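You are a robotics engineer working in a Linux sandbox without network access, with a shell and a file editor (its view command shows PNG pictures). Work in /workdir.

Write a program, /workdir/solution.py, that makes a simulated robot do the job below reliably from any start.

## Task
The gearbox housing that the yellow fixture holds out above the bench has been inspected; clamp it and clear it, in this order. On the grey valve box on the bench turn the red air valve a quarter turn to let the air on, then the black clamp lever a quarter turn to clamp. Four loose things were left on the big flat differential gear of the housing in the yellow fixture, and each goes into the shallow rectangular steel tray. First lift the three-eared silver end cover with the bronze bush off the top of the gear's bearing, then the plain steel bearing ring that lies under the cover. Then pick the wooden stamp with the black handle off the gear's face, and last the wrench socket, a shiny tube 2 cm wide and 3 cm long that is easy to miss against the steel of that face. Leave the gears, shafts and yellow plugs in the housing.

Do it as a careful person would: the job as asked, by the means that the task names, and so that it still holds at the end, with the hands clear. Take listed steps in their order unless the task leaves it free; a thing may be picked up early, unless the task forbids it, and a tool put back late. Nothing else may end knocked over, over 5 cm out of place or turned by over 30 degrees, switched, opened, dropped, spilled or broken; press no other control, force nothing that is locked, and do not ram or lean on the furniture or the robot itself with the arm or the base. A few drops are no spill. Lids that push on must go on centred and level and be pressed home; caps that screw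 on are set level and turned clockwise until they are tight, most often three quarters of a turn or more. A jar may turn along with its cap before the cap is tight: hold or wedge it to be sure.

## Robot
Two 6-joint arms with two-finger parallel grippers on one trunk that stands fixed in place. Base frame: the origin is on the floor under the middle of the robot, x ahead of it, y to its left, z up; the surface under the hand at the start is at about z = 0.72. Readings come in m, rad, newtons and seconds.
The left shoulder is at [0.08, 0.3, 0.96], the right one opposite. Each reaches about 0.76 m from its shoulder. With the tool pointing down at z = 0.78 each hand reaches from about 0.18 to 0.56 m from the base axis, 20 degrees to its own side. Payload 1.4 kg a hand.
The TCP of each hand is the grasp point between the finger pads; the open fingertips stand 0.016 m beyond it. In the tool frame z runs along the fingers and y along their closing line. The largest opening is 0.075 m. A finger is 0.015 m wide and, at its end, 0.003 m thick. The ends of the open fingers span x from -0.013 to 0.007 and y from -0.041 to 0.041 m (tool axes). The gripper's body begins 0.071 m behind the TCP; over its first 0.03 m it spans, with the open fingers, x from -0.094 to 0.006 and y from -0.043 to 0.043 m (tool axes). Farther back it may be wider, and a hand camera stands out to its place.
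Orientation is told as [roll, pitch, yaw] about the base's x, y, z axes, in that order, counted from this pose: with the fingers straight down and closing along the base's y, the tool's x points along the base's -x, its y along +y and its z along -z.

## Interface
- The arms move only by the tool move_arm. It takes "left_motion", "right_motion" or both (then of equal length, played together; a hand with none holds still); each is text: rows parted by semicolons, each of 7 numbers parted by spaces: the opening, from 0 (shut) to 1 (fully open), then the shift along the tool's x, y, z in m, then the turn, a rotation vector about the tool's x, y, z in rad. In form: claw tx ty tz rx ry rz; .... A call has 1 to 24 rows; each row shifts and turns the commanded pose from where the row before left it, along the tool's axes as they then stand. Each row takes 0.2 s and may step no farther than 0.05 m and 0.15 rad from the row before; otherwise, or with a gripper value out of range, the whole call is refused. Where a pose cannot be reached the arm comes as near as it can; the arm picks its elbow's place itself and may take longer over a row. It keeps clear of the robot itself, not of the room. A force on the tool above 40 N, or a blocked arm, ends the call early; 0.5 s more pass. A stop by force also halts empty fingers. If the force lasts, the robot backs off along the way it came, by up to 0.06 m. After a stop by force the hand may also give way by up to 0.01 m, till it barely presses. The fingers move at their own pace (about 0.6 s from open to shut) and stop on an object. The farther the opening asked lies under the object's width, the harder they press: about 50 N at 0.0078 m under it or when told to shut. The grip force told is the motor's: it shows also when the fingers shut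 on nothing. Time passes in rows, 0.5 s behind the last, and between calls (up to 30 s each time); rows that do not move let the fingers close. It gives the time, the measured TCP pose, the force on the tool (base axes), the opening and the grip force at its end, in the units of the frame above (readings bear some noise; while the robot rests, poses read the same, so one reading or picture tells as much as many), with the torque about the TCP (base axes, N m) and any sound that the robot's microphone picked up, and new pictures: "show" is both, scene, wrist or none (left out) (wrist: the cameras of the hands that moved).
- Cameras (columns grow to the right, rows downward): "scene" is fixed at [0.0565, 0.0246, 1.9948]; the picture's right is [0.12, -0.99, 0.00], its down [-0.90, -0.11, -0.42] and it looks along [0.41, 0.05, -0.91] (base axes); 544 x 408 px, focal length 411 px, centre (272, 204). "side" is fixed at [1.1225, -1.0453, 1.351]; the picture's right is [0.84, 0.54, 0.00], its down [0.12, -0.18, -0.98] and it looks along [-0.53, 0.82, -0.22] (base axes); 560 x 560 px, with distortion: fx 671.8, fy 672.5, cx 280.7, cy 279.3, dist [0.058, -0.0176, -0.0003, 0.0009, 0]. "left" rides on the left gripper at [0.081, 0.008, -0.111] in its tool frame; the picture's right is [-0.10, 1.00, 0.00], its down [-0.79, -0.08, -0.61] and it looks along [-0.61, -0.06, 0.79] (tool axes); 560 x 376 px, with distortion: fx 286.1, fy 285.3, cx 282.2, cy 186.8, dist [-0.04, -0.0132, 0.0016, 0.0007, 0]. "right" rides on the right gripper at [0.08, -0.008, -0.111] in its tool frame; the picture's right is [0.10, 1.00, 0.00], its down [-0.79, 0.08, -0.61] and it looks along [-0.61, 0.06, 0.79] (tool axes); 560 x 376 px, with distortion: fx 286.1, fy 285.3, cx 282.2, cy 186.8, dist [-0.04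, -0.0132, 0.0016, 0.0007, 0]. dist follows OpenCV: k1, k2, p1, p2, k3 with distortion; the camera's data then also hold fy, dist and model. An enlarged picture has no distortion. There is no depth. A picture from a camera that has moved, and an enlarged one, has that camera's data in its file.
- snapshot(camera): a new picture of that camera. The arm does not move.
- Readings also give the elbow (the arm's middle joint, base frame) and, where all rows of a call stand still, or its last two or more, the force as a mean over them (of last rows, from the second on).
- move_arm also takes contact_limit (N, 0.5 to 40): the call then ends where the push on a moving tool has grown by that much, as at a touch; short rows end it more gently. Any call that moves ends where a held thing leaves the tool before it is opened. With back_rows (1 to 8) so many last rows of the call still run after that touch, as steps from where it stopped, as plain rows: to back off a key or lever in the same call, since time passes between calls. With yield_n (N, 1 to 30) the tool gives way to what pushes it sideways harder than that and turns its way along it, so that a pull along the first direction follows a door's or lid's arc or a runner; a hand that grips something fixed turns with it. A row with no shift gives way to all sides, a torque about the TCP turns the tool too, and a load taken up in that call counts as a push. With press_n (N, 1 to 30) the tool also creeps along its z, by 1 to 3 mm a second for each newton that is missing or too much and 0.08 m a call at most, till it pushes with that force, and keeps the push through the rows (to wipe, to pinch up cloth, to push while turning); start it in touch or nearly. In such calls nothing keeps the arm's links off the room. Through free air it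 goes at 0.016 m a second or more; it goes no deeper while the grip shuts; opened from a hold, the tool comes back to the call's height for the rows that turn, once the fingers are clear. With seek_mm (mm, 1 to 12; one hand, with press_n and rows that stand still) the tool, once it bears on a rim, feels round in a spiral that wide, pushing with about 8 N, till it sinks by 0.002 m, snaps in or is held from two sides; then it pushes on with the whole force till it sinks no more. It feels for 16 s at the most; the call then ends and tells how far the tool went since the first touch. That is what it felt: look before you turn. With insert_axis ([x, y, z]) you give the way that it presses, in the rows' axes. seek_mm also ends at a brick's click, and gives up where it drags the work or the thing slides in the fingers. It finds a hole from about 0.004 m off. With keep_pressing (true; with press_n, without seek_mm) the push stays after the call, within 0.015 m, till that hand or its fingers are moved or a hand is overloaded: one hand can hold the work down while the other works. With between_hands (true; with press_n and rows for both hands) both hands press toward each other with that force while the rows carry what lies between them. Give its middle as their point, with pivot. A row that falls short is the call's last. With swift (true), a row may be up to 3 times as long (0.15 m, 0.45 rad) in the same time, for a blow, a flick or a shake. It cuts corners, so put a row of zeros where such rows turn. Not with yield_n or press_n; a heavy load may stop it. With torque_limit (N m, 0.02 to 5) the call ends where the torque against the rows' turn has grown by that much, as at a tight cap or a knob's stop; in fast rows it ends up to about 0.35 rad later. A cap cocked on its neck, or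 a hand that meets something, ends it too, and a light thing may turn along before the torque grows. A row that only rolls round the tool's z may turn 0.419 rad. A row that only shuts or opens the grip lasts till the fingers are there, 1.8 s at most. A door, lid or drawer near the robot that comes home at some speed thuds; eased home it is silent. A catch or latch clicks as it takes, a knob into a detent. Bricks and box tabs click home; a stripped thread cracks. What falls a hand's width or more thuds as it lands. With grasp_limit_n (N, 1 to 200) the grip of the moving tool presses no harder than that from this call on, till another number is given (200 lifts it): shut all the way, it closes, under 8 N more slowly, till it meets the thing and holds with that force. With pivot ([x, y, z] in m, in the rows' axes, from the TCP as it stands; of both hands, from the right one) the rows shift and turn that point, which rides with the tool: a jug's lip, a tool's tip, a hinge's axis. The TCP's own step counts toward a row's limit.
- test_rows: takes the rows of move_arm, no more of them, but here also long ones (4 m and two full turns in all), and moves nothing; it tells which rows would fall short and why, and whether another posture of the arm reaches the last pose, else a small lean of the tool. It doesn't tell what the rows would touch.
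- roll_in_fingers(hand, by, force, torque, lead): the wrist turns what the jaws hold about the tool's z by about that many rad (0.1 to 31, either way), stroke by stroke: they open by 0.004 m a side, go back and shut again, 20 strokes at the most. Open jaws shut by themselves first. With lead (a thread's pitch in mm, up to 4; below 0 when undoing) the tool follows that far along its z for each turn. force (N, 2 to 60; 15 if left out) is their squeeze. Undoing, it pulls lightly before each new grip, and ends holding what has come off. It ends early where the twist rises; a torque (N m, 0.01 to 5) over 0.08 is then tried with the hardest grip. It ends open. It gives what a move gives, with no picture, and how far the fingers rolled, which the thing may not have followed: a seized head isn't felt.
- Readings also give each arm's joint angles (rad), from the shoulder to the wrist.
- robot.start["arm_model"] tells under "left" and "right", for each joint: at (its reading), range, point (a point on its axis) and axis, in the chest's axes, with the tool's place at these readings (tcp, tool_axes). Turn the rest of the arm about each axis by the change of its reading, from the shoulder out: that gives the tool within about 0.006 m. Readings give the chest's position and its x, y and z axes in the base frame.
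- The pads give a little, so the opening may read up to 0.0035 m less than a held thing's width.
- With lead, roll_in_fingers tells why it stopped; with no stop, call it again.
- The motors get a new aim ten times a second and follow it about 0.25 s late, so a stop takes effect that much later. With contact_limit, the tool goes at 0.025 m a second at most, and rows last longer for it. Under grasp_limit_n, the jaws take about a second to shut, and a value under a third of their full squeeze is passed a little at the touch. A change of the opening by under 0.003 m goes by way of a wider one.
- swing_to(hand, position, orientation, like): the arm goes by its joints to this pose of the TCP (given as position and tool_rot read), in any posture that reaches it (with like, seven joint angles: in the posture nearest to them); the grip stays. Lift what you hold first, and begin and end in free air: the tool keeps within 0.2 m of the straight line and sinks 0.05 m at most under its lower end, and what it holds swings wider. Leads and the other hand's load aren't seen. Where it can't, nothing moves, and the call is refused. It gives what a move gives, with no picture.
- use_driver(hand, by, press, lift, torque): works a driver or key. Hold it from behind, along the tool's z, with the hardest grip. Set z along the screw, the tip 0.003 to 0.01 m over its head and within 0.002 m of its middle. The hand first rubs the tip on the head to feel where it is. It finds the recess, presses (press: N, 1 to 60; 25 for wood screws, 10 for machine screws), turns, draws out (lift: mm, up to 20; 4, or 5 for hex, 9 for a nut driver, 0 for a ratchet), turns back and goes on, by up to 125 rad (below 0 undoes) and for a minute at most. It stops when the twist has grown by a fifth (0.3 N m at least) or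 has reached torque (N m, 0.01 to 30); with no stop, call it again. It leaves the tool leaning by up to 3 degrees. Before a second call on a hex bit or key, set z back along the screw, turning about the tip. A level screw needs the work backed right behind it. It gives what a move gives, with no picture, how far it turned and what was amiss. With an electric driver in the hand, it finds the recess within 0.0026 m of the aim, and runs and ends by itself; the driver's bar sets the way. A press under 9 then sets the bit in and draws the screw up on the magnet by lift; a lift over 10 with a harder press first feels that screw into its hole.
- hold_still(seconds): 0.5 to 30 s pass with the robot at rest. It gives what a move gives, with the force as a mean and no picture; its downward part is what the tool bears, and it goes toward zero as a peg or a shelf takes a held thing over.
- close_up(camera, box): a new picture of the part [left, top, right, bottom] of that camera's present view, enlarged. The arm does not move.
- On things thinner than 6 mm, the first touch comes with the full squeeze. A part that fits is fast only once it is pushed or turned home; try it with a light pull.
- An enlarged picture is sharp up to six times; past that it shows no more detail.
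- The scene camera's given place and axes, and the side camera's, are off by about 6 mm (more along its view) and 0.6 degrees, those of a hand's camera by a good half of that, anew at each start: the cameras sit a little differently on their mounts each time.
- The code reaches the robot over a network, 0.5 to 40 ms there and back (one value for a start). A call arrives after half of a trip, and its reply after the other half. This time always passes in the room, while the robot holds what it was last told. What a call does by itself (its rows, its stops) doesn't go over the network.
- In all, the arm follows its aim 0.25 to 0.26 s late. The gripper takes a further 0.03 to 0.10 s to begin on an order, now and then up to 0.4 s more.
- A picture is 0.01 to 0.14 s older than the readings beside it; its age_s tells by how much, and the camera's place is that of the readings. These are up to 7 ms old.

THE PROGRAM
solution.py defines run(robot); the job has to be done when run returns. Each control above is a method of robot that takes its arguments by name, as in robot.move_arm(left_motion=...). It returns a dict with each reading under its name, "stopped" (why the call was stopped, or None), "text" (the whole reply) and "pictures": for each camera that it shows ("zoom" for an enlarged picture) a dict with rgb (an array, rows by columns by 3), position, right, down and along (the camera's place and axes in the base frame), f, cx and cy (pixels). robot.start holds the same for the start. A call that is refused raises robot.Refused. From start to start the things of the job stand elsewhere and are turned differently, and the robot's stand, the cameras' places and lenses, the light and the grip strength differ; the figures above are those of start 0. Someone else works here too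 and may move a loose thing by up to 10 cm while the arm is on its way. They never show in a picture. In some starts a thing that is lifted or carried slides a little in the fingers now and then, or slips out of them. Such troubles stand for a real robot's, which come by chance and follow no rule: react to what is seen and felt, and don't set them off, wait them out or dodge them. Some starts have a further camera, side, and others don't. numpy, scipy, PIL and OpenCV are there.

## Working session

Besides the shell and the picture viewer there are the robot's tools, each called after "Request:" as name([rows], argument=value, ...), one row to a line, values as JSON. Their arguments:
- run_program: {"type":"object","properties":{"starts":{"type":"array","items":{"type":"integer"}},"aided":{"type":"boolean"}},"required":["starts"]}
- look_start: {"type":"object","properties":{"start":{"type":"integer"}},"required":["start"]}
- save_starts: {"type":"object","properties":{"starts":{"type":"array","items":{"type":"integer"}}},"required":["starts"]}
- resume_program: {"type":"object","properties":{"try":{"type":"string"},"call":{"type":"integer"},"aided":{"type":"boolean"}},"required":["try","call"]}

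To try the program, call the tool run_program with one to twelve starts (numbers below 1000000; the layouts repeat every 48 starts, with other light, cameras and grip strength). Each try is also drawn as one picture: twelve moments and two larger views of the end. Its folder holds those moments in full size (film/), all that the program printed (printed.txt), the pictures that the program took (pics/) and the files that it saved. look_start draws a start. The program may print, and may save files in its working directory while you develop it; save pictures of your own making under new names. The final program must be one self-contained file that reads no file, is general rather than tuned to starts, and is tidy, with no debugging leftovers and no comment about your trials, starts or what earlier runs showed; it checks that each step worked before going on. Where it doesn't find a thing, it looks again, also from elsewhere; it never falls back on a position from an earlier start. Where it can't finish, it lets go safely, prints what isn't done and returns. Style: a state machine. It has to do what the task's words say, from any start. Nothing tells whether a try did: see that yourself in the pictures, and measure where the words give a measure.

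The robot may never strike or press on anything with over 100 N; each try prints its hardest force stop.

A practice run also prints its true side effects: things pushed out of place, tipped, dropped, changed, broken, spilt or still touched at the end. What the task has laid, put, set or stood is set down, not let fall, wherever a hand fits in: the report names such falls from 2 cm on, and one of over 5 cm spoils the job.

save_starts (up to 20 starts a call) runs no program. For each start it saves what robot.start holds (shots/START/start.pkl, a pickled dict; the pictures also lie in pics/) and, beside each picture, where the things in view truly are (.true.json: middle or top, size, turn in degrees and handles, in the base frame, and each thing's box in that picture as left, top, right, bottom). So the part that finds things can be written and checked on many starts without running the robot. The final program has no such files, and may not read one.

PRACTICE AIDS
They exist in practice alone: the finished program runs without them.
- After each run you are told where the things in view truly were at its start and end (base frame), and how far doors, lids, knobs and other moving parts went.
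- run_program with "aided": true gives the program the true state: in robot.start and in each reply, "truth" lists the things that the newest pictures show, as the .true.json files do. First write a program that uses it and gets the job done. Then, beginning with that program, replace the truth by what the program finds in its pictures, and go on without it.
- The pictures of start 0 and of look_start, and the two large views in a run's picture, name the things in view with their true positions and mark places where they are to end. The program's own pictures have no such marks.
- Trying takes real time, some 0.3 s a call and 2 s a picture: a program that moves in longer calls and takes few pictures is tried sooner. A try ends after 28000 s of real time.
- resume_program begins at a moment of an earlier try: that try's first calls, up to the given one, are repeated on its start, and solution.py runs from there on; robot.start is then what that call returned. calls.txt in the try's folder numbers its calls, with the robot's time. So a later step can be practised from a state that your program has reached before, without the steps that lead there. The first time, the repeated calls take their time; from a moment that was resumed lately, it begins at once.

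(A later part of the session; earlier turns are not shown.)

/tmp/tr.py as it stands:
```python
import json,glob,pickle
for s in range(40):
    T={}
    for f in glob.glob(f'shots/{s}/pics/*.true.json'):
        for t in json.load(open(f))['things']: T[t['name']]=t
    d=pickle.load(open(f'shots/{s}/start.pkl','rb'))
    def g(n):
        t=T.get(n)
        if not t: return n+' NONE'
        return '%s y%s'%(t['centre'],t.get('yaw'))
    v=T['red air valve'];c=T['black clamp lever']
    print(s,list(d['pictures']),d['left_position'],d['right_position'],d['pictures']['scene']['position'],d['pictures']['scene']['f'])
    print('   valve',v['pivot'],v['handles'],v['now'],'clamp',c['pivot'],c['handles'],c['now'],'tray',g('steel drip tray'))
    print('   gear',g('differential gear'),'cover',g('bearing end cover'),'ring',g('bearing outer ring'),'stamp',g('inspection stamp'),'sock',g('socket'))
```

```bash
cd /workdir; mkdir -p /tmp/v; python3 -c "
import pickle,cv2,numpy as np
d=pickle.load(open('shots/0/start.pkl','rb'))
im=d['pictures']['scene']['rgb'][...,::-1]
cv2.imwrite('/tmp/v/a.png',cv2.resize(im,None,fx=3,fy=3,interpolation=cv2.INTER_CUBIC))
im=d['pictures']['side']['rgb'][...,::-1]
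cv2.imwrite('/tmp/v/b.png',cv2.resize(im,None,fx=2.4,fy=2.4,interpolation=cv2.INTER_CUBIC))
"
```

```text
(no output)
```

View /tmp/v/a.png

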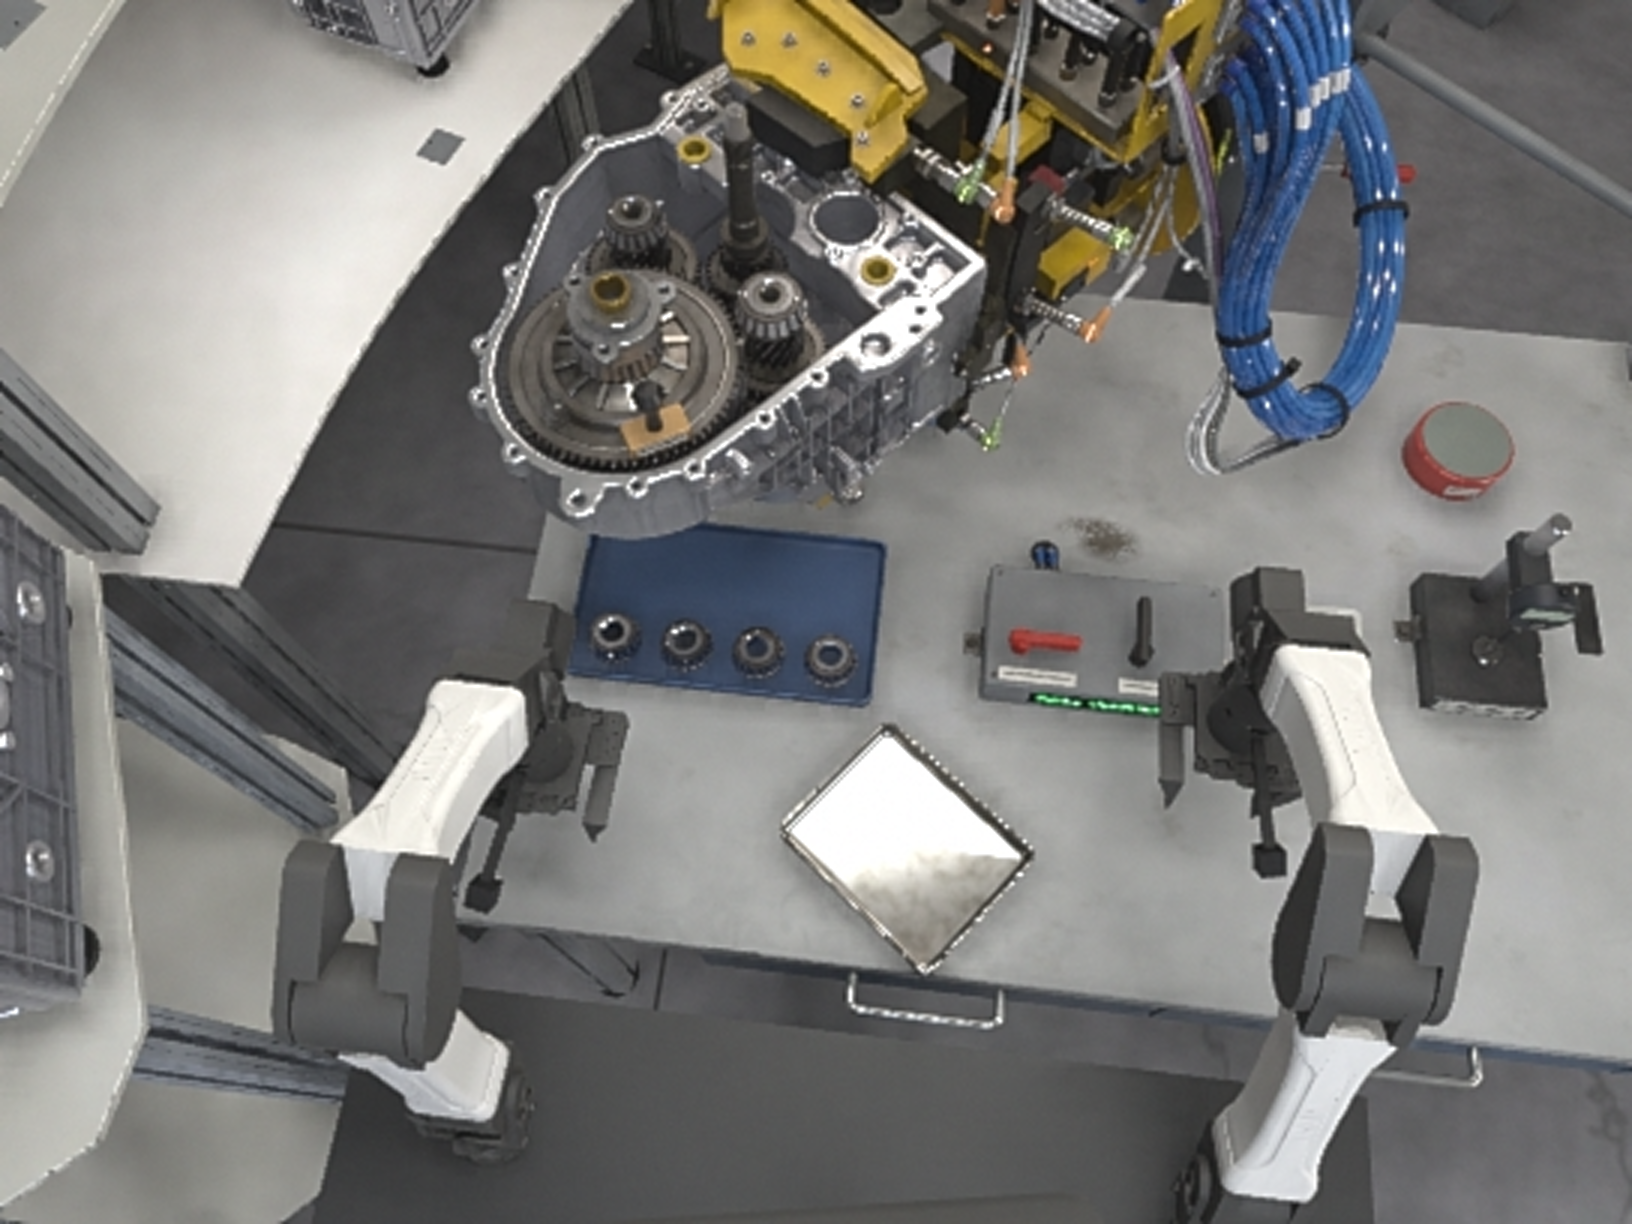

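View /tmp/v/b.png

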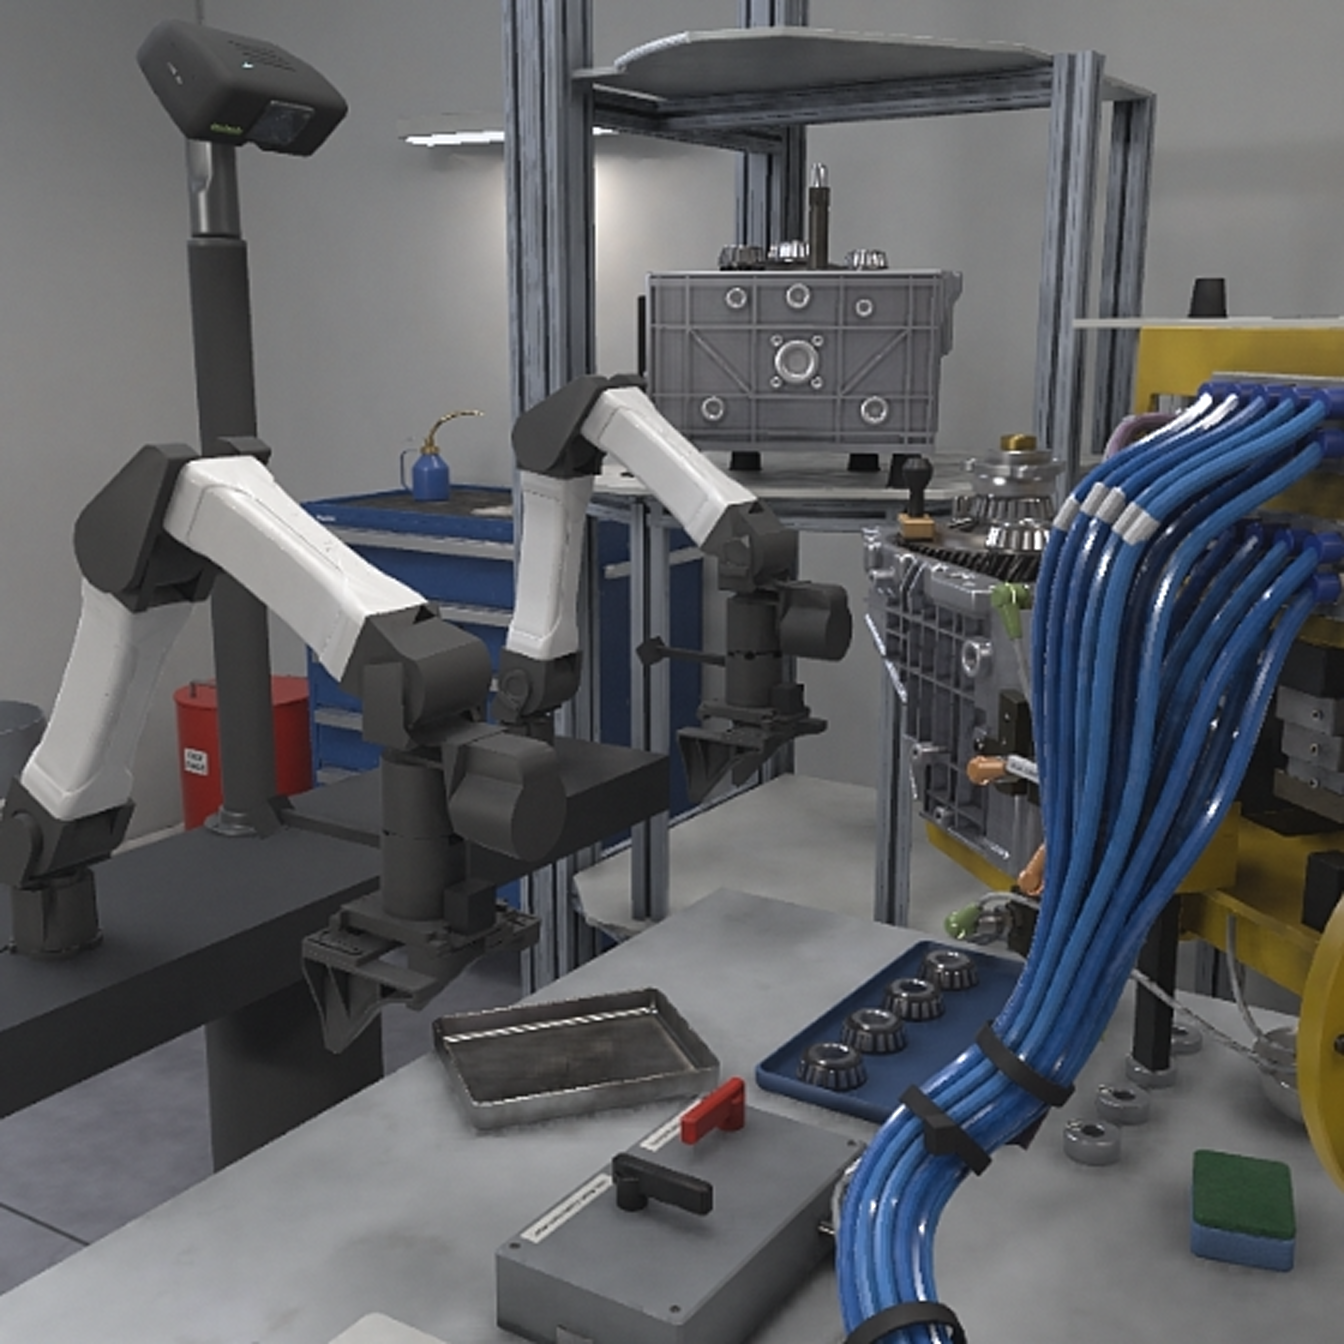

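Request:
save_starts(starts=[40,41,42,43,44,45,46,47,48,67,96,115,1019,5003])

```text
shots/40: start.pkl, pics/000_scene.true.json, pics/000_right.true.json, pics/000_left.true.json, pics/000_side.true.json
shots/41: start.pkl, pics/000_scene.true.json, pics/000_right.true.json, pics/000_left.true.json, pics/000_side.true.json
shots/42: start.pkl, pics/000_scene.true.json, pics/000_right.true.json, pics/000_left.true.json, pics/000_side.true.json
shots/43: start.pkl, pics/000_scene.true.json, pics/000_right.true.json, pics/000_left.true.json, pics/000_side.true.json
shots/44: start.pkl, pics/000_scene.true.json, pics/000_right.true.json, pics/000_left.true.json, pics/000_side.true.json
shots/45: start.pkl, pics/000_scene.true.json, pics/000_right.true.json, pics/000_left.true.json, pics/000_side.true.json
shots/46: start.pkl, pics/000_scene.true.json, pics/000_right.true.json, pics/000_left.true.json, pics/000_side.true.json
shots/47: start.pkl, pics/000_scene.true.json, pics/000_right.true.json, pics/000_left.true.json, pics/000_side.true.json
shots/48: start.pkl, pics/000_scene.true.json, pics/000_right.true.json, pics/000_left.true.json, pics/000_side.true.json
shots/67: start.pkl, pics/000_scene.true.json, pics/000_right.true.json, pics/000_left.true.json, pics/000_side.true.json
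shots/96: start.pkl, pics/000_scene.true.json, pics/000_right.true.json, pics/000_left.true.json, pics/000_side.true.json
shots/115: start.pkl, pics/000_scene.true.json, pics/000_right.true.json, pics/000_left.true.json, pics/000_side.true.json
shots/1019: start.pkl, pics/000_scene.true.json, pics/000_right.true.json, pics/000_left.true.json, pics/000_side.true.json
shots/5003: start.pkl, pics/000_scene.true.json, pics/000_right.true.json, pics/000_left.true.json, pics/000_side.true.json
```

```bash
cd /workdir; sed -i 's/for s in range(40)/for s in [40,41,42,43,44,45,46,47,48,67,96,115,1019,5003]/' /tmp/tr.py; python3 /tmp/tr.py; python3 -c "
import pickle,cv2,numpy as np
for k in range(4):
    ims=[]
    for s in range(12*k,12*k+12):
        im=pickle.load(open(f'shots/{s}/start.pkl','rb'))['pictures']['scene']['rgb'][...,::-1].copy()
        cv2.putText(im,str(s),(5,25),0,0.8,(0,0,255),2)
        ims.append(cv2.resize(im,(544,408)))
    cv2.imwrite(f'/tmp/v/m{k}.png',np.vstack([np.hstack(ims[i*3:i*3+3]) for i in range(4)]))
"
```

```text
40 ['scene', 'right', 'left', 'side'] [0.3074, 0.2978, 0.8849] [0.3968, -0.2996, 0.884] [ 0.1431 -0.0953  2.0176] 362.9
   valve [0.58, -0.13, 0.775] [[0.58, -0.166, 0.799]] 0.0 clamp [0.58, -0.255, 0.775] [[0.616, -0.255, 0.799]] 90.0 tray [0.396, -0.195, 0.732] y55.0
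   gear [0.627, 0.249, 1.111] y-39.0 cover [0.63, 0.246, 1.227] y-90.0 ring [0.627, 0.249, 1.209] y-90.0 stamp [0.558, 0.208, 1.195] y-59.0 sock [0.565, 0.29, 1.175] y-90.0
41 ['scene', 'right', 'left', 'side'] [0.3068, 0.2995, 0.8845] [0.3968, -0.2993, 0.8843] [ 0.2509 -0.0425  2.0524] 378.9
   valve [0.58, -0.13, 0.775] [[0.58, -0.166, 0.799]] 0.0 clamp [0.58, -0.255, 0.775] [[0.616, -0.255, 0.799]] 90.0 tray [0.336, -0.081, 0.732] y-157.0
   gear [0.627, 0.249, 1.111] y-39.0 cover [0.63, 0.246, 1.227] y-90.0 ring [0.627, 0.249, 1.209] y-90.0 stamp [0.558, 0.208, 1.195] y-59.0 sock [0.565, 0.29, 1.175] y-90.0
42 ['scene', 'right', 'left', 'side'] [0.3992, 0.2973, 0.8854] [0.3972, -0.2999, 0.8843] [0.2728 0.0751 2.0404] 465.2
   valve [0.63, -0.13, 0.775] [[0.63, -0.166, 0.799]] 0.0 clamp [0.63, -0.255, 0.775] [[0.666, -0.255, 0.799]] 90.0 tray [0.408, -0.075, 0.732] y56.0
   gear [0.677, 0.249, 1.111] y-39.0 cover [0.68, 0.246, 1.227] y-90.0 ring [0.677, 0.249, 1.209] y-90.0 stamp [0.608, 0.208, 1.195] y-59.0 sock [0.615, 0.29, 1.175] y-90.0
43 ['scene', 'right', 'left', 'side'] [0.307, 0.298, 0.8848] [0.3973, -0.2993, 0.8843] [0.3155 0.2953 2.0134] 558.0
   valve [0.58, -0.13, 0.775] [[0.58, -0.166, 0.799]] 0.0 clamp [0.58, -0.255, 0.775] [[0.616, -0.255, 0.799]] 90.0 tray [0.337, 0.033, 0.732] y-156.0
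   gear [0.627, 0.249, 1.111] y-39.0 cover [0.63, 0.246, 1.227] y-90.0 ring [0.627, 0.249, 1.209] y-90.0 stamp [0.558, 0.208, 1.195] y-59.0 sock [0.565, 0.29, 1.175] y-90.0
44 ['scene', 'right', 'left', 'side'] [0.3064, 0.2981, 0.8849] [0.3975, -0.2996, 0.8842] [ 0.0609 -0.0288  2.0085] 370.3
   valve [0.58, -0.13, 0.775] [[0.58, -0.166, 0.799]] 0.0 clamp [0.58, -0.255, 0.775] [[0.616, -0.255, 0.799]] 90.0 tray [0.332, -0.143, 0.732] y175.0
   gear [0.627, 0.249, 1.111] y-39.0 cover [0.63, 0.246, 1.227] y-90.0 ring [0.627, 0.249, 1.209] y-90.0 stamp [0.558, 0.208, 1.195] y-59.0 sock [0.565, 0.29, 1.175] y-90.0
45 ['scene', 'right', 'left', 'side'] [0.3966, 0.2973, 0.885] [0.3985, -0.2984, 0.8843] [ 0.4709 -0.1799  2.0538] 387.1
   valve [0.63, -0.08, 0.775] [[0.63, -0.116, 0.799]] 0.0 clamp [0.63, -0.205, 0.775] [[0.666, -0.205, 0.799]] 90.0 tray [0.381, -0.051, 0.732] y77.0
   gear [0.677, 0.299, 1.111] y-39.0 cover [0.68, 0.296, 1.227] y-90.0 ring [0.677, 0.299, 1.209] y-90.0 stamp [0.608, 0.258, 1.195] y-59.0 sock [0.615, 0.34, 1.175] y-90.0
46 ['scene', 'right', 'left', 'side'] [0.3059, 0.2979, 0.8854] [0.3984, -0.2978, 0.8844] [0.2803 0.0406 2.0666] 428.2
   valve [0.58, -0.08, 0.775] [[0.58, -0.116, 0.799]] 0.0 clamp [0.58, -0.205, 0.775] [[0.616, -0.205, 0.799]] 90.0 tray [0.354, 0.049, 0.732] y-16.0
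   gear [0.627, 0.299, 1.111] y-39.0 cover [0.63, 0.296, 1.227] y-90.0 ring [0.627, 0.299, 1.209] y-90.0 stamp [0.558, 0.258, 1.195] y-59.0 sock [0.565, 0.34, 1.175] y-90.0
47 ['scene', 'right', 'left', 'side'] [0.3067, 0.2975, 0.8849] [0.3973, -0.2995, 0.8842] [0.1885 0.0069 2.0449] 382.8
   valve [0.58, -0.13, 0.775] [[0.58, -0.166, 0.799]] 0.0 clamp [0.58, -0.255, 0.775] [[0.616, -0.255, 0.799]] 90.0 tray [0.329, -0.163, 0.732] y4.0
   gear [0.627, 0.249, 1.111] y-39.0 cover [0.63, 0.246, 1.227] y-90.0 ring [0.627, 0.249, 1.209] y-90.0 stamp [0.558, 0.208, 1.195] y-59.0 sock [0.565, 0.29, 1.175] y-90.0
48 ['scene', 'right', 'left', 'side'] [0.3067, 0.298, 0.8854] [0.3988, -0.3, 0.8845] [ 0.3047 -0.008   2.0529] 414.9
   valve [0.58, -0.13, 0.775] [[0.58, -0.166, 0.799]] 0.0 clamp [0.58, -0.255, 0.775] [[0.616, -0.255, 0.799]] 90.0 tray [0.365, -0.03, 0.732] y-38.0
   gear [0.627, 0.249, 1.111] y-39.0 cover [0.63, 0.246, 1.227] y-90.0 ring [0.627, 0.249, 1.209] y-90.0 stamp [0.558, 0.208, 1.195] y-59.0 sock [0.565, 0.29, 1.175] y-90.0
67 ['scene', 'right', 'left', 'side'] [0.3067, 0.3001, 1.0343] [0.1865, -0.6243, 0.8863] [ 0.5343 -0.4397  2.0282] 490.6
   valve [0.354, -0.537, 0.775] [[0.328, -0.563, 0.799]] 0.0 clamp [0.265, -0.626, 0.775] [[0.291, -0.651, 0.799]] 90.0 tray [0.247, -0.301, 0.732] y-41.0
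   gear differential gear NONE cover [0.655, -0.307, 1.227] y-135.0 ring [0.654, -0.303, 1.209] y-135.0 stamp [0.577, -0.282, 1.195] y-104.0 sock [0.64, -0.23, 1.175] y-135.0
96 ['scene', 'right', 'left', 'side'] [0.3068, 0.2983, 0.8852] [0.3989, -0.3, 0.8844] [0.2646 0.0146 2.0482] 424.4
   valve [0.58, -0.13, 0.775] [[0.58, -0.166, 0.799]] 0.0 clamp [0.58, -0.255, 0.775] [[0.616, -0.255, 0.799]] 90.0 tray [0.365, -0.03, 0.732] y-38.0
   gear [0.627, 0.249, 1.111] y-39.0 cover [0.63, 0.246, 1.227] y-90.0 ring [0.627, 0.249, 1.209] y-90.0 stamp [0.558, 0.208, 1.195] y-59.0 sock [0.565, 0.29, 1.175] y-90.0
115 ['scene', 'right', 'left', 'side'] [0.3068, 0.3003, 1.0345] [0.1865, -0.6242, 0.8863] [0.5567 0.0268 2.0208] 560.5
   valve [0.354, -0.537, 0.775] [[0.328, -0.563, 0.799]] 0.0 clamp [0.265, -0.626, 0.775] [[0.291, -0.651, 0.799]] 90.0 tray [0.247, -0.301, 0.732] y-41.0
   gear differential gear NONE cover [0.655, -0.307, 1.227] y-135.0 ring [0.654, -0.303, 1.209] y-135.0 stamp [0.577, -0.282, 1.195] y-104.0 sock [0.64, -0.23, 1.175] y-135.0
1019 ['scene', 'right', 'left', 'side'] [0.3063, 0.2982, 0.8847] [0.3969, -0.2977, 0.8844] [0.3828 0.2931 2.0343] 528.3
   valve [0.58, -0.08, 0.775] [[0.58, -0.116, 0.799]] 0.0 clamp [0.58, -0.205, 0.775] [[0.616, -0.205, 0.799]] 90.0 tray [0.361, -0.131, 0.732] y41.0
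   gear [0.627, 0.299, 1.111] y-39.0 cover [0.63, 0.296, 1.227] y-90.0 ring [0.627, 0.299, 1.209] y-90.0 stamp [0.558, 0.258, 1.195] y-59.0 sock [0.565, 0.34, 1.175] y-90.0
5003 ['scene', 'right', 'left', 'side'] [0.3065, 0.2982, 0.8848] [0.397, -0.2976, 0.8843] [0.1805 0.2713 2.016 ] 532.5
   valve [0.58, -0.08, 0.775] [[0.58, -0.116, 0.799]] 0.0 clamp [0.58, -0.205, 0.775] [[0.616, -0.205, 0.799]] 90.0 tray [0.361, -0.131, 0.732] y41.0
   gear [0.627, 0.299, 1.111] y-39.0 cover [0.63, 0.296, 1.227] y-90.0 ring [0.627, 0.299, 1.209] y-90.0 stamp [0.558, 0.258, 1.195] y-59.0 sock [0.565, 0.34, 1.175] y-90.0
```

View /tmp/v/m0.png

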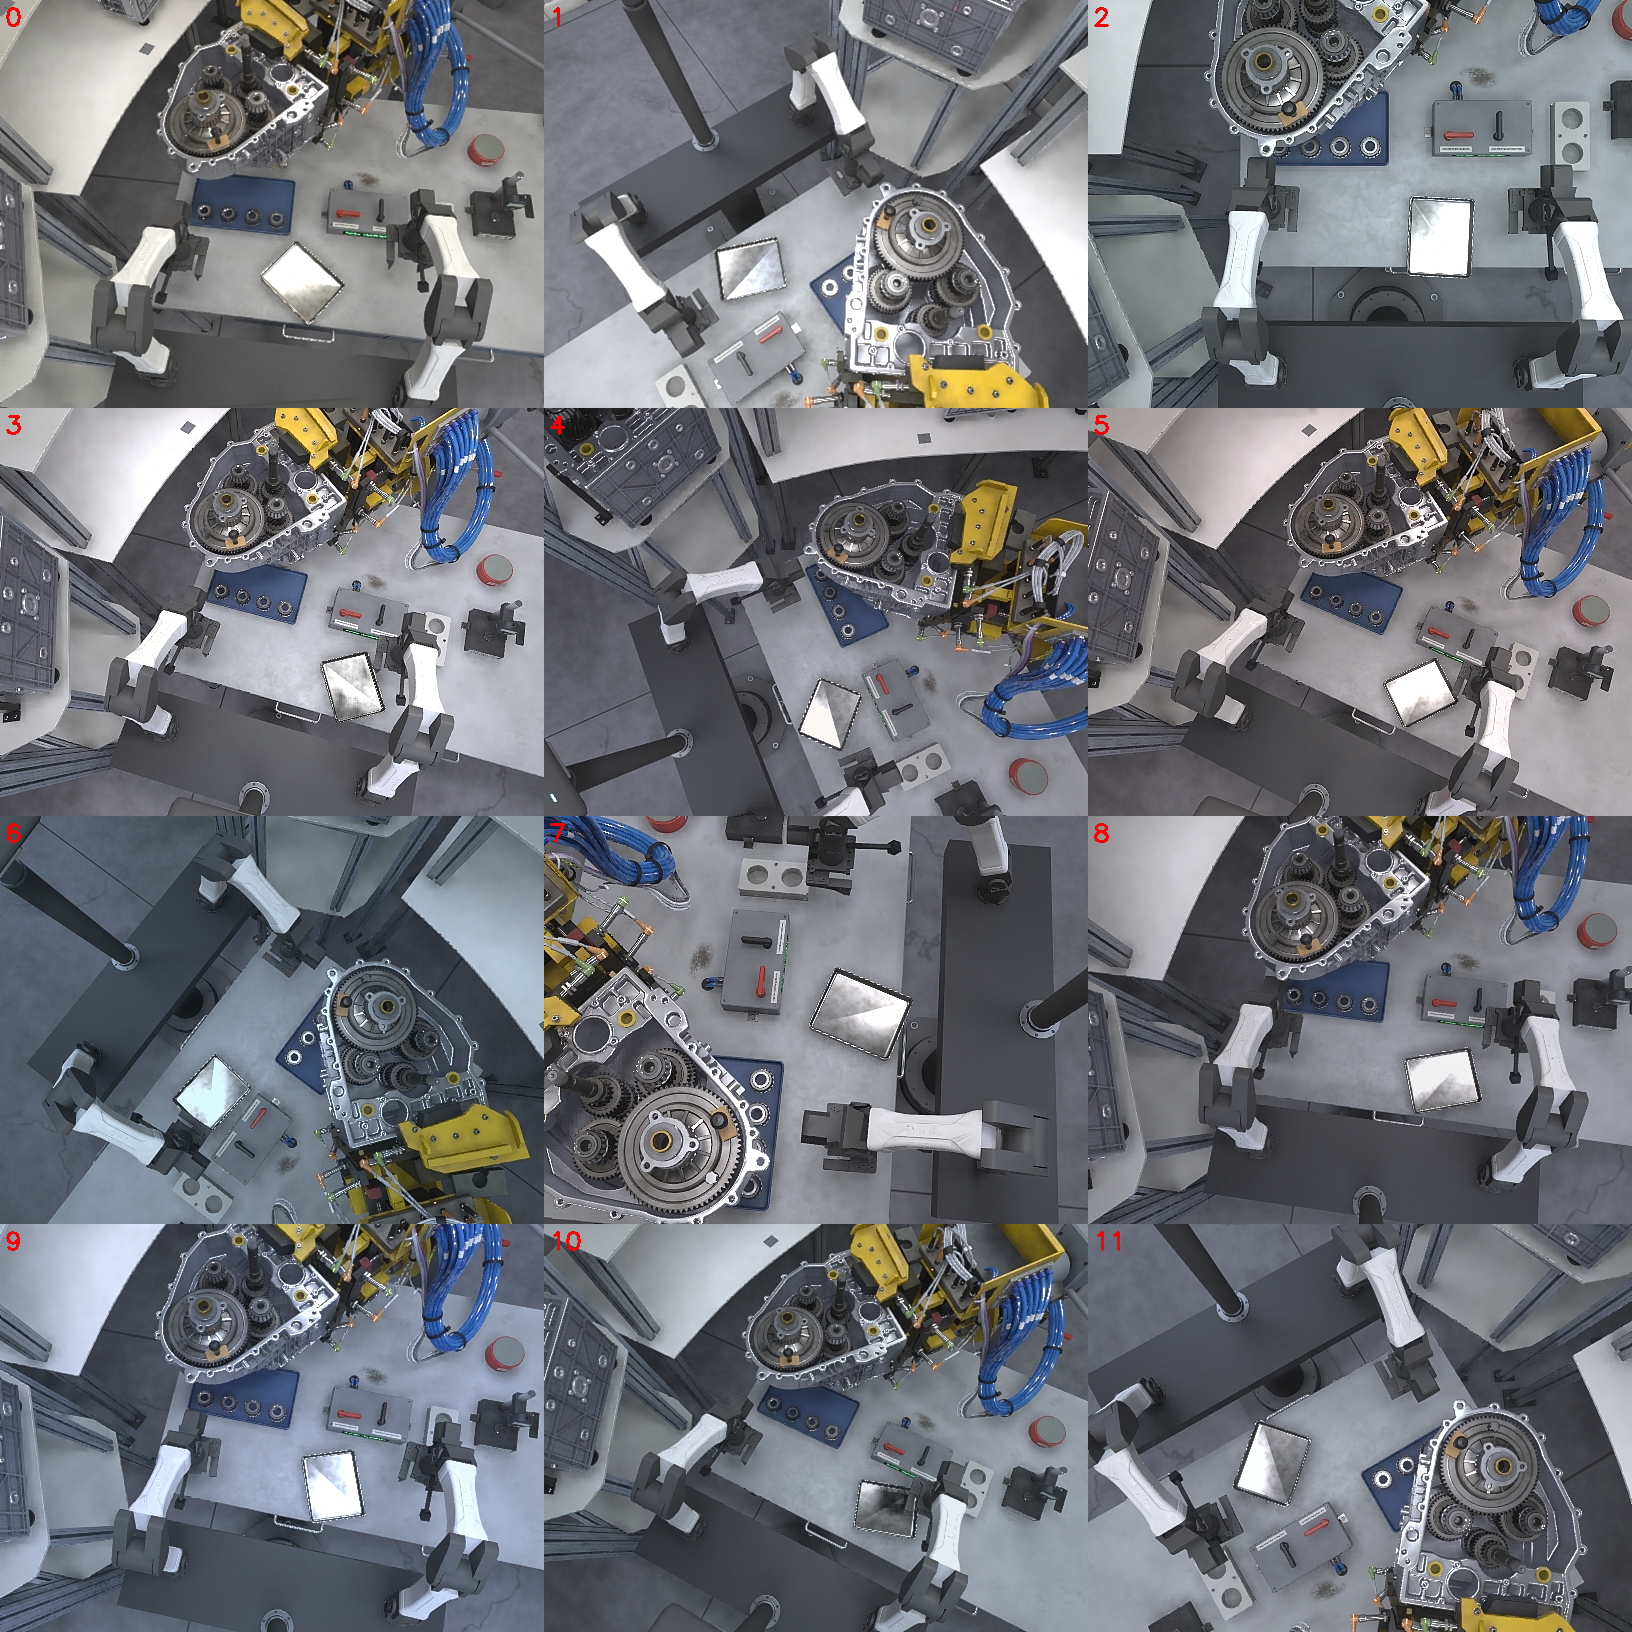

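View /tmp/v/m1.png

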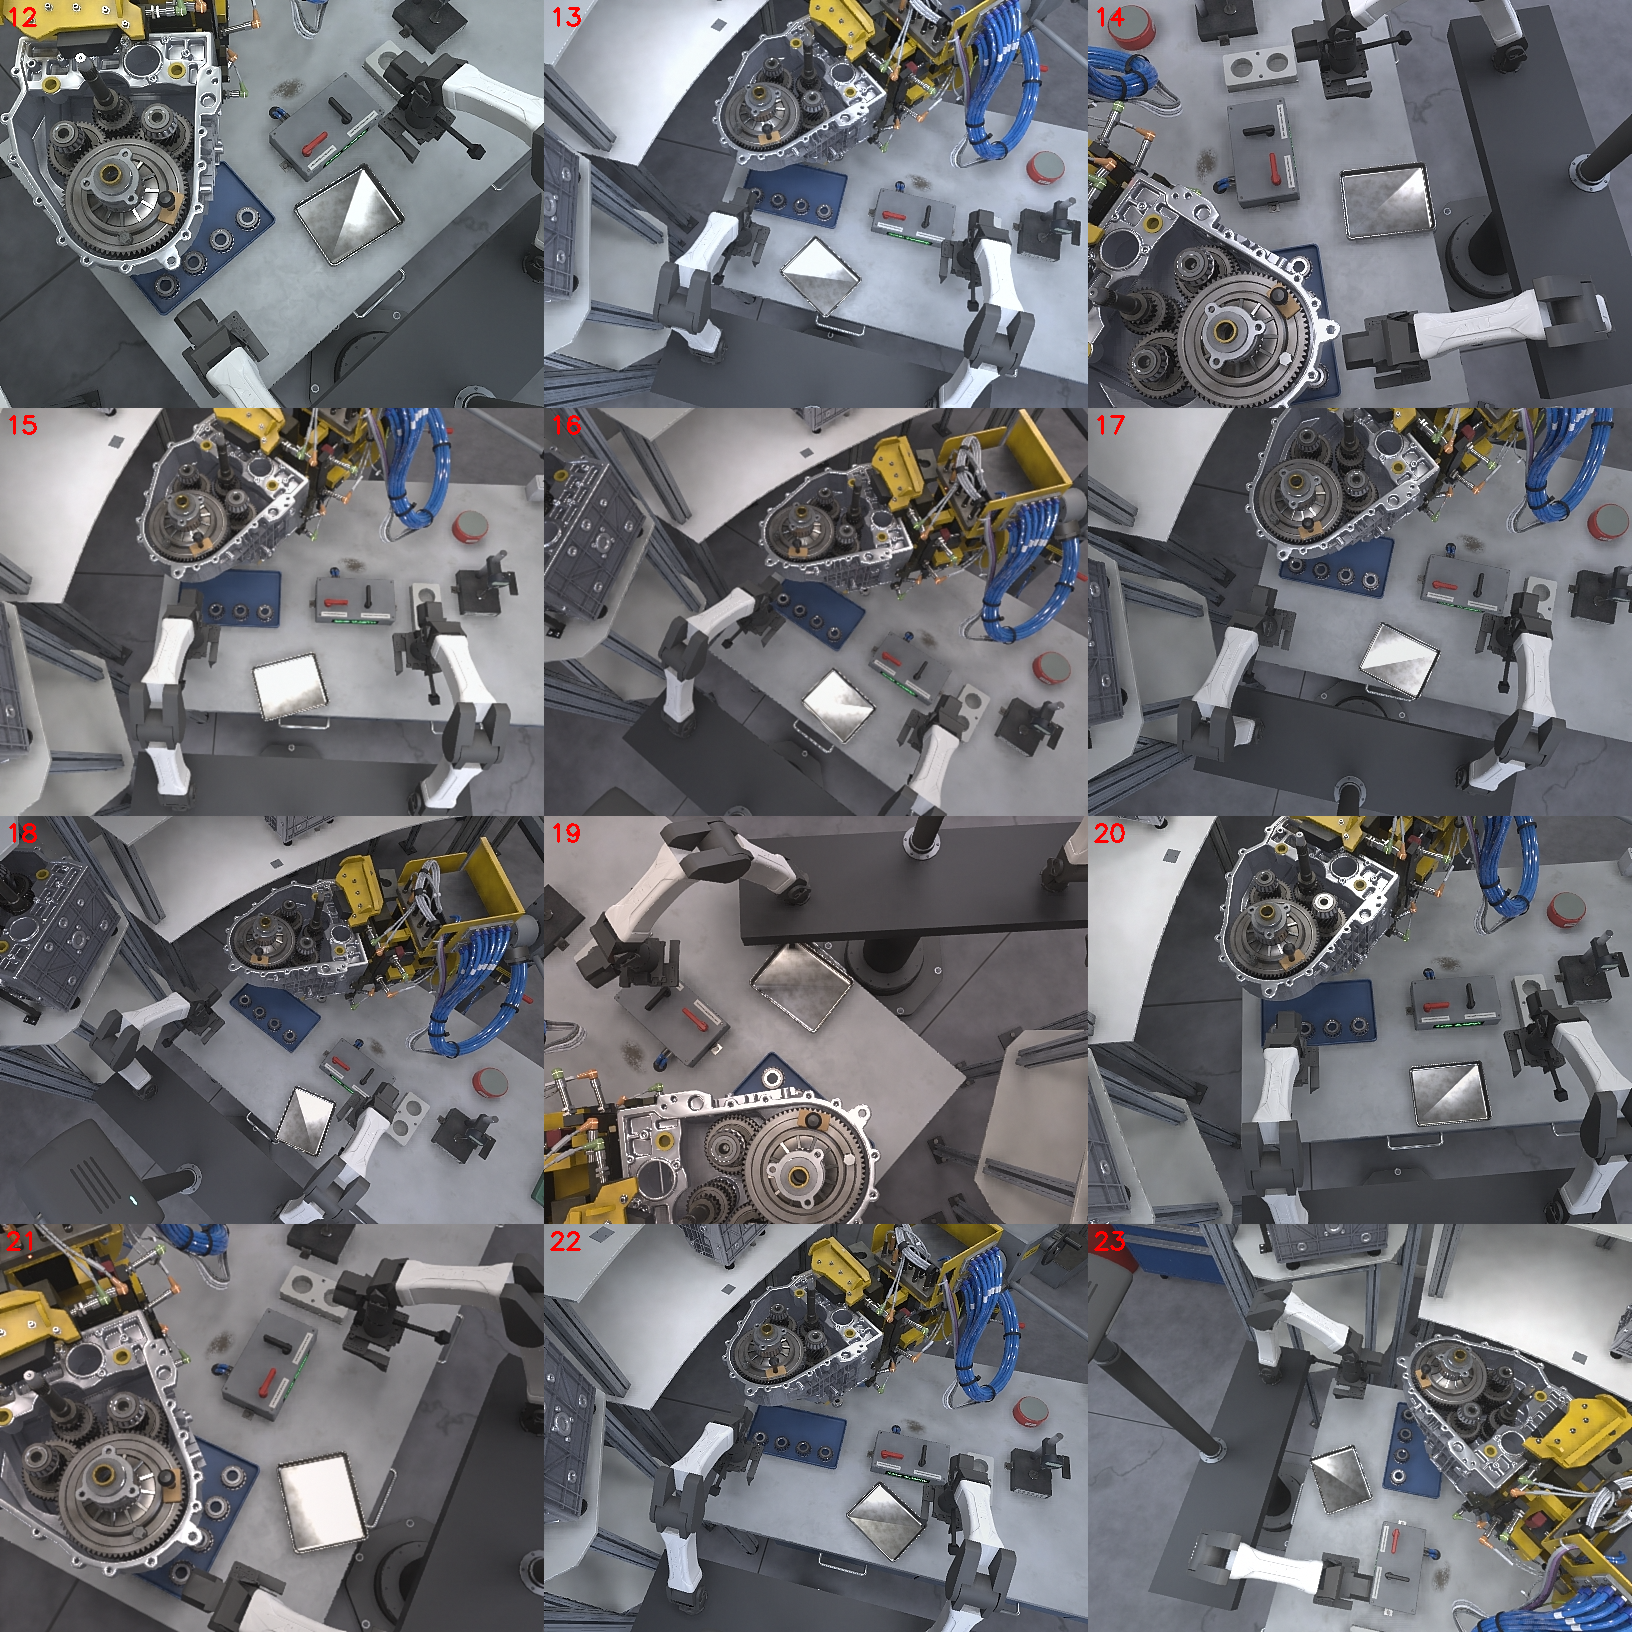

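```bash
cd /workdir; cat > solution.py <<'E'
import numpy as np
def proj(c,p):
    d=np.array(p)-c['position']; z=d@c['along']
    return c['cx']+c['f']*(d@c['right'])/z, c['cy']+c['f']*(d@c['down'])/z, c['f']/z
def run(robot):
    T={t['name']:t for t in robot.start['truth']} if isinstance(robot.start['truth'],list) else robot.start['truth']
    print(robot.start.keys()); print(type(robot.start['truth'])); print(T.keys())
    for cam in ('scene','side'):
        c=robot.start['pictures'][cam]
        H,W=c['rgb'].shape[:2]
        for p,r in ((T['bearing outer ring']['centre'],0.13),(T['bearing outer ring']['centre'],0.06),(T['socket']['centre'],0.05),((np.array(T['red air valve']['pivot'])+T['black clamp lever']['pivot'])/2,0.16),(T['steel drip tray']['centre'],0.16)):
            u,v,s=proj(c,p)
            box=[max(0,int(u-r*s*1.33)),max(0,int(v-r*s)),min(W,int(u+r*s*1.33)),min(H,int(v+r*s))]
            o=robot.close_up(camera=cam,box=box)
            z=o['pictures']['zoom']
            print(cam,box,{k:(v if k!='rgb' else v.shape) for k,v in z.items()}, o['text'][:300])
E
```

```text
(no output)
```

Request:
run_program(starts=[0], aided=true)

```text
start 0: the program ran to its end; ended at 0 s after 10 calls; force stops 0; side effects: none; picture: runs/005_start0/film.png
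truly, at the start (base frame, m): red air valve middle [0.58, -0.146, 0.794], turned to 0.0 degrees (shut 0.0, open 90.0); black clamp lever middle [0.596, -0.255, 0.794], turned to 90.0 degrees (shut 0.0, open 90.0); bearing end cover middle [0.63, 0.246, 1.227], turned -90.0 degrees; steel drip tray middle [0.365, -0.03, 0.732], turned -38.0 degrees; bearing outer ring middle [0.627, 0.249, 1.209], turned -90.0 degrees; inspection stamp middle [0.558, 0.208, 1.195], turned -59.0 degrees; socket middle [0.565, 0.29, 1.175], turned -90.0 degrees; taper roller bearing middle [0.56, 0.31, 0.735], turned -90.0 degrees; taper roller bearing middle [0.56, 0.23, 0.735], turned -60.0 degrees; taper roller bearing middle [0.56, 0.15, 0.735], turned -30.0 degrees; blue parts tray middle [0.61, 0.19, 0.729], turned -90.0 degrees; plugs drawer middle [0.386, -0.07, 0.597], slid to 0.0 (shut 0.0, open 0.36); taper roller bearing middle [0.56, 0.07, 0.735], turned 0.0 degrees; bolts drawer middle [0.386, -0.57, 0.597], slid to 0.0 (shut 0.0, open 0.36); differential gear middle [0.627, 0.249, 1.111], turned -39.0 degrees; gauge plunger middle [0.64, -0.63, 0.801], slid to -0.0 (shut 0.0, open 0.037)
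truly, at the end (base frame, m): red air valve middle [0.58, -0.146, 0.794], turned to 0.0 degrees (shut 0.0, open 90.0); black clamp lever middle [0.596, -0.255, 0.794], turned to 90.0 degrees (shut 0.0, open 90.0); bearing end cover middle [0.63, 0.246, 1.227], turned -90.0 degrees; steel drip tray middle [0.365, -0.03, 0.732], turned -38.0 degrees; bearing outer ring middle [0.627, 0.249, 1.209], turned -90.0 degrees; inspection stamp middle [0.558, 0.208, 1.195], turned -59.0 degrees; socket middle [0.565, 0.29, 1.175], turned -90.0 degrees; taper roller bearing middle [0.56, 0.31, 0.735], turned -90.0 degrees; taper roller bearing middle [0.56, 0.23, 0.735], turned -60.0 degrees; taper roller bearing middle [0.56, 0.15, 0.735], turned -30.0 degrees; blue parts tray middle [0.61, 0.19, 0.729], turned -90.0 degrees; plugs drawer middle [0.386, -0.07, 0.597], slid to 0.0 (shut 0.0, open 0.36); taper roller bearing middle [0.56, 0.07, 0.735], turned 0.0 degrees; bolts drawer middle [0.386, -0.57, 0.597], slid to 0.0 (shut 0.0, open 0.36); differential gear middle [0.627, 0.249, 1.111], turned -39.0 degrees; gauge plunger middle [0.64, -0.63, 0.801], slid to -0.0 (shut 0.0, open 0.037)
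truly, parts that move: red air valve turns from 0 (shut) to 90 (open) degrees: 0 at the start, 0 to 0 on the way, 0 at the end; black clamp lever turns from 0 (shut) to 90 (open) degrees: 90 at the start, 90 to 90 on the way, 90 at the end; plugs drawer slides from 0 (shut) to 360 (open) mm: 0 at the start, 0 to 0 on the way, 0 at the end; bolts drawer slides from 0 (shut) to 360 (open) mm: 0 at the start, 0 to 0 on the way, 0 at the end; gauge plunger slides from 0 (shut) to 37 (open) mm: -0 at the start, -0 to -0 on the way, -0 at the end
 -0.1078, -0.4167]), 'along': array([ 0.4137,  0.0494, -0.9091]), 'f': 3900.8, 'cx': 1097.5, 'cy': 797.0, 'age_s': 0.059, 'rgb': (408, 544, 3)} 9.49 times; it has an f, cx and cy of its own
scene [292, 172, 425, 272] {'position': array([0.0565, 0.0246, 1.9948]), 'right': array([ 0.1186, -0.9929,  0.    ]), 'down': array([-0.9026, -0.1078, -0.4167]), 'along': array([ 0.4137,  0.0494, -0.9091]), 'f': 1677.3, 'cx': -80.9, 'cy': 130.6, 'age_s': 0.099, 'rgb': (408, 544, 3)} 4.08 times; it has an f, cx and cy of its own
scene [232, 234, 370, 337] {'position': array([0.0565, 0.0246, 1.9948]), 'right': array([ 0.1186, -0.9929,  0.    ]), 'down': array([-0.9026, -0.1078, -0.4167]), 'along': array([ 0.4137,  0.0494, -0.9091]), 'f': 1620.6, 'cx': 157.7, 'cy': -117.3, 'age_s': 0.072, 'rgb': (408, 544, 3)} 3.94 times; it has an f, cx and cy of its own
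side [337, 137, 509, 266] {'position': array([ 1.1225, -1.0453,  1.351 ]), 'right': array([0.8393, 0.5436, 0.    ]), 'down': array([ 0.1177, -0.1817, -0.9763]), 'along': array([-0.5307,  0.8194, -0.2165]), 'f': 2205.7, 'cx': -184.2, 'cy': 534.1, 'age_s': 0.058, 'rgb': (560, 560, 3)} 3.28 times; it has an f, cx and cy of its own
side [383, 172, 463, 232] {'position': array([ 1.1225, -1.0453,  1.351 ]), 'right': array([0.8393, 0.5436, 0.    ]), 'down': array([ 0.1177, -0.1817, -0.9763]), 'along': array([-0.5307,  0.8194, -0.2165]), 'f': 4736.7, 'cx': -719.0, 'cy': 822.2, 'age_s': 0.098, 'rgb': (560, 560, 3)} 7.05 times; it has an f, cx and cy of its own
side [370, 191, 433, 238] {'position': array([ 1.1225, -1.0453,  1.351 ]), 'right': array([0.8393, 0.5436, 0.    ]), 'down': array([ 0.1177, -0.1817, -0.9763]), 'along': array([-0.5307,  0.8194, -0.2165]), 'f': 6000.7, 'cx': -795.6, 'cy': 856.6, 'age_s': 0.081, 'rgb': (560, 560, 3)} 8.93 times; it has an f, cx and cy of its own
side [157, 390, 414, 560] {'position': array([ 1.1225, -1.0453,  1.351 ]), 'right': array([0.8393, 0.5436, 0.    ]), 'down': array([ 0.1177, -0.1817, -0.9763]), 'along': array([-0.5307,  0.8194, -0.2165]), 'f': 1468.9, 'cx': 269.7, 'cy': -53.2, 'age_s': 0.055, 'rgb': (560, 560, 3)} 2.19 times; it has an f, cx and cy of its own
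side [135, 363, 344, 520] {'position': array([ 1.1225, -1.0453,  1.351 ]), 'right': array([0.8393, 0.5436, 0.    ]), 'down': array([ 0.1177, -0.1817, -0.9763]), 'along': array([-0.5307,  0.8194, -0.2165]), 'f': 1804.6, 'cx': 390.2, 'cy': -152.9, 'age_s': 0.095, 'rgb': (560, 560, 3)} 2.69 times; it has an f, cx and cy of its own
```

```bash
cd /workdir; ls runs/005_start0 runs/005_start0/pics; head -c 900 runs/005_start0/printed.txt; cat runs/005_start0/calls.txt; python3 -c "
import cv2,glob,numpy as np
f=sorted(glob.glob('runs/005_start0/pics/*zoom*.png'));print(f)
ims=[cv2.imread(x) for x in f]
cv2.imwrite('/tmp/v/a.png',np.vstack([np.hstack(ims[:3]),np.hstack(ims[3:5]+[ims[4]*0])]))
cv2.imwrite('/tmp/v/b.png',np.vstack([np.hstack(ims[5:8]),np.hstack(ims[8:10]+[ims[9]*0])]))
"
```

```text
runs/005_start0:
calls.txt
film
film.png
pics
printed.txt
solution.py

runs/005_start0/pics:
000_left.json
000_left.png
000_right.json
000_right.png
000_scene.json
000_scene.png
000_side.json
000_side.png
001_zoom.json
001_zoom.png
002_zoom.json
002_zoom.png
003_zoom.json
003_zoom.png
004_zoom.json
004_zoom.png
005_zoom.json
005_zoom.png
006_zoom.json
006_zoom.png
007_zoom.json
007_zoom.png
008_zoom.json
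008_zoom.png
009_zoom.json
009_zoom.png
010_zoom.json
010_zoom.png
dict_keys(['stopped', 'text', 'time_s', 'left_position', 'left_tool_rot', 'left_contact_force', 'left_torque', 'left_grip_width', 'left_finger_force', 'left_joint angles', 'left_elbow', 'right_position', 'right_tool_rot', 'right_contact_force', 'right_torque', 'right_grip_width', 'right_finger_force', 'right_joint angles', 'right_elbow', 'chest position', 'chest axes', 'truth', 'pictures', 'arm_model'])
<class 'list'>
dict_keys(['red air valve', 'black clamp lever', 'bearing end cover', 'steel drip tray', 'bearing outer ring', 'inspection stamp', 'socket', 'taper roller bearing', 'blue parts tray', 'plugs drawer', 'bolts drawer', 'differential gear', 'gauge plunger'])
scene [131, 57, 279, 169] {'position': array([0.0565, 0.0246, 1.9948]), 'right': array([ 0.1186, -0.9929,  0.    ]), 'down': array([-0.9026, -0.1078, -0.4167]), 'along': array([ 0.4137,  0.0494, -0.9091]), 'f': 1497.6, 'cx'1 0.1 s close_up
2 0.1 s close_up
3 0.1 s close_up
4 0.2 s close_up
5 0.2 s close_up
6 0.3 s close_up
7 0.3 s close_up
8 0.3 s close_up
9 0.4 s close_up
10 0.4 s close_up
['runs/005_start0/pics/001_zoom.png', 'runs/005_start0/pics/002_zoom.png', 'runs/005_start0/pics/003_zoom.png', 'runs/005_start0/pics/004_zoom.png', 'runs/005_start0/pics/005_zoom.png', 'runs/005_start0/pics/006_zoom.png', 'runs/005_start0/pics/007_zoom.png', 'runs/005_start0/pics/008_zoom.png', 'runs/005_start0/pics/009_zoom.png', 'runs/005_start0/pics/010_zoom.png']
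```

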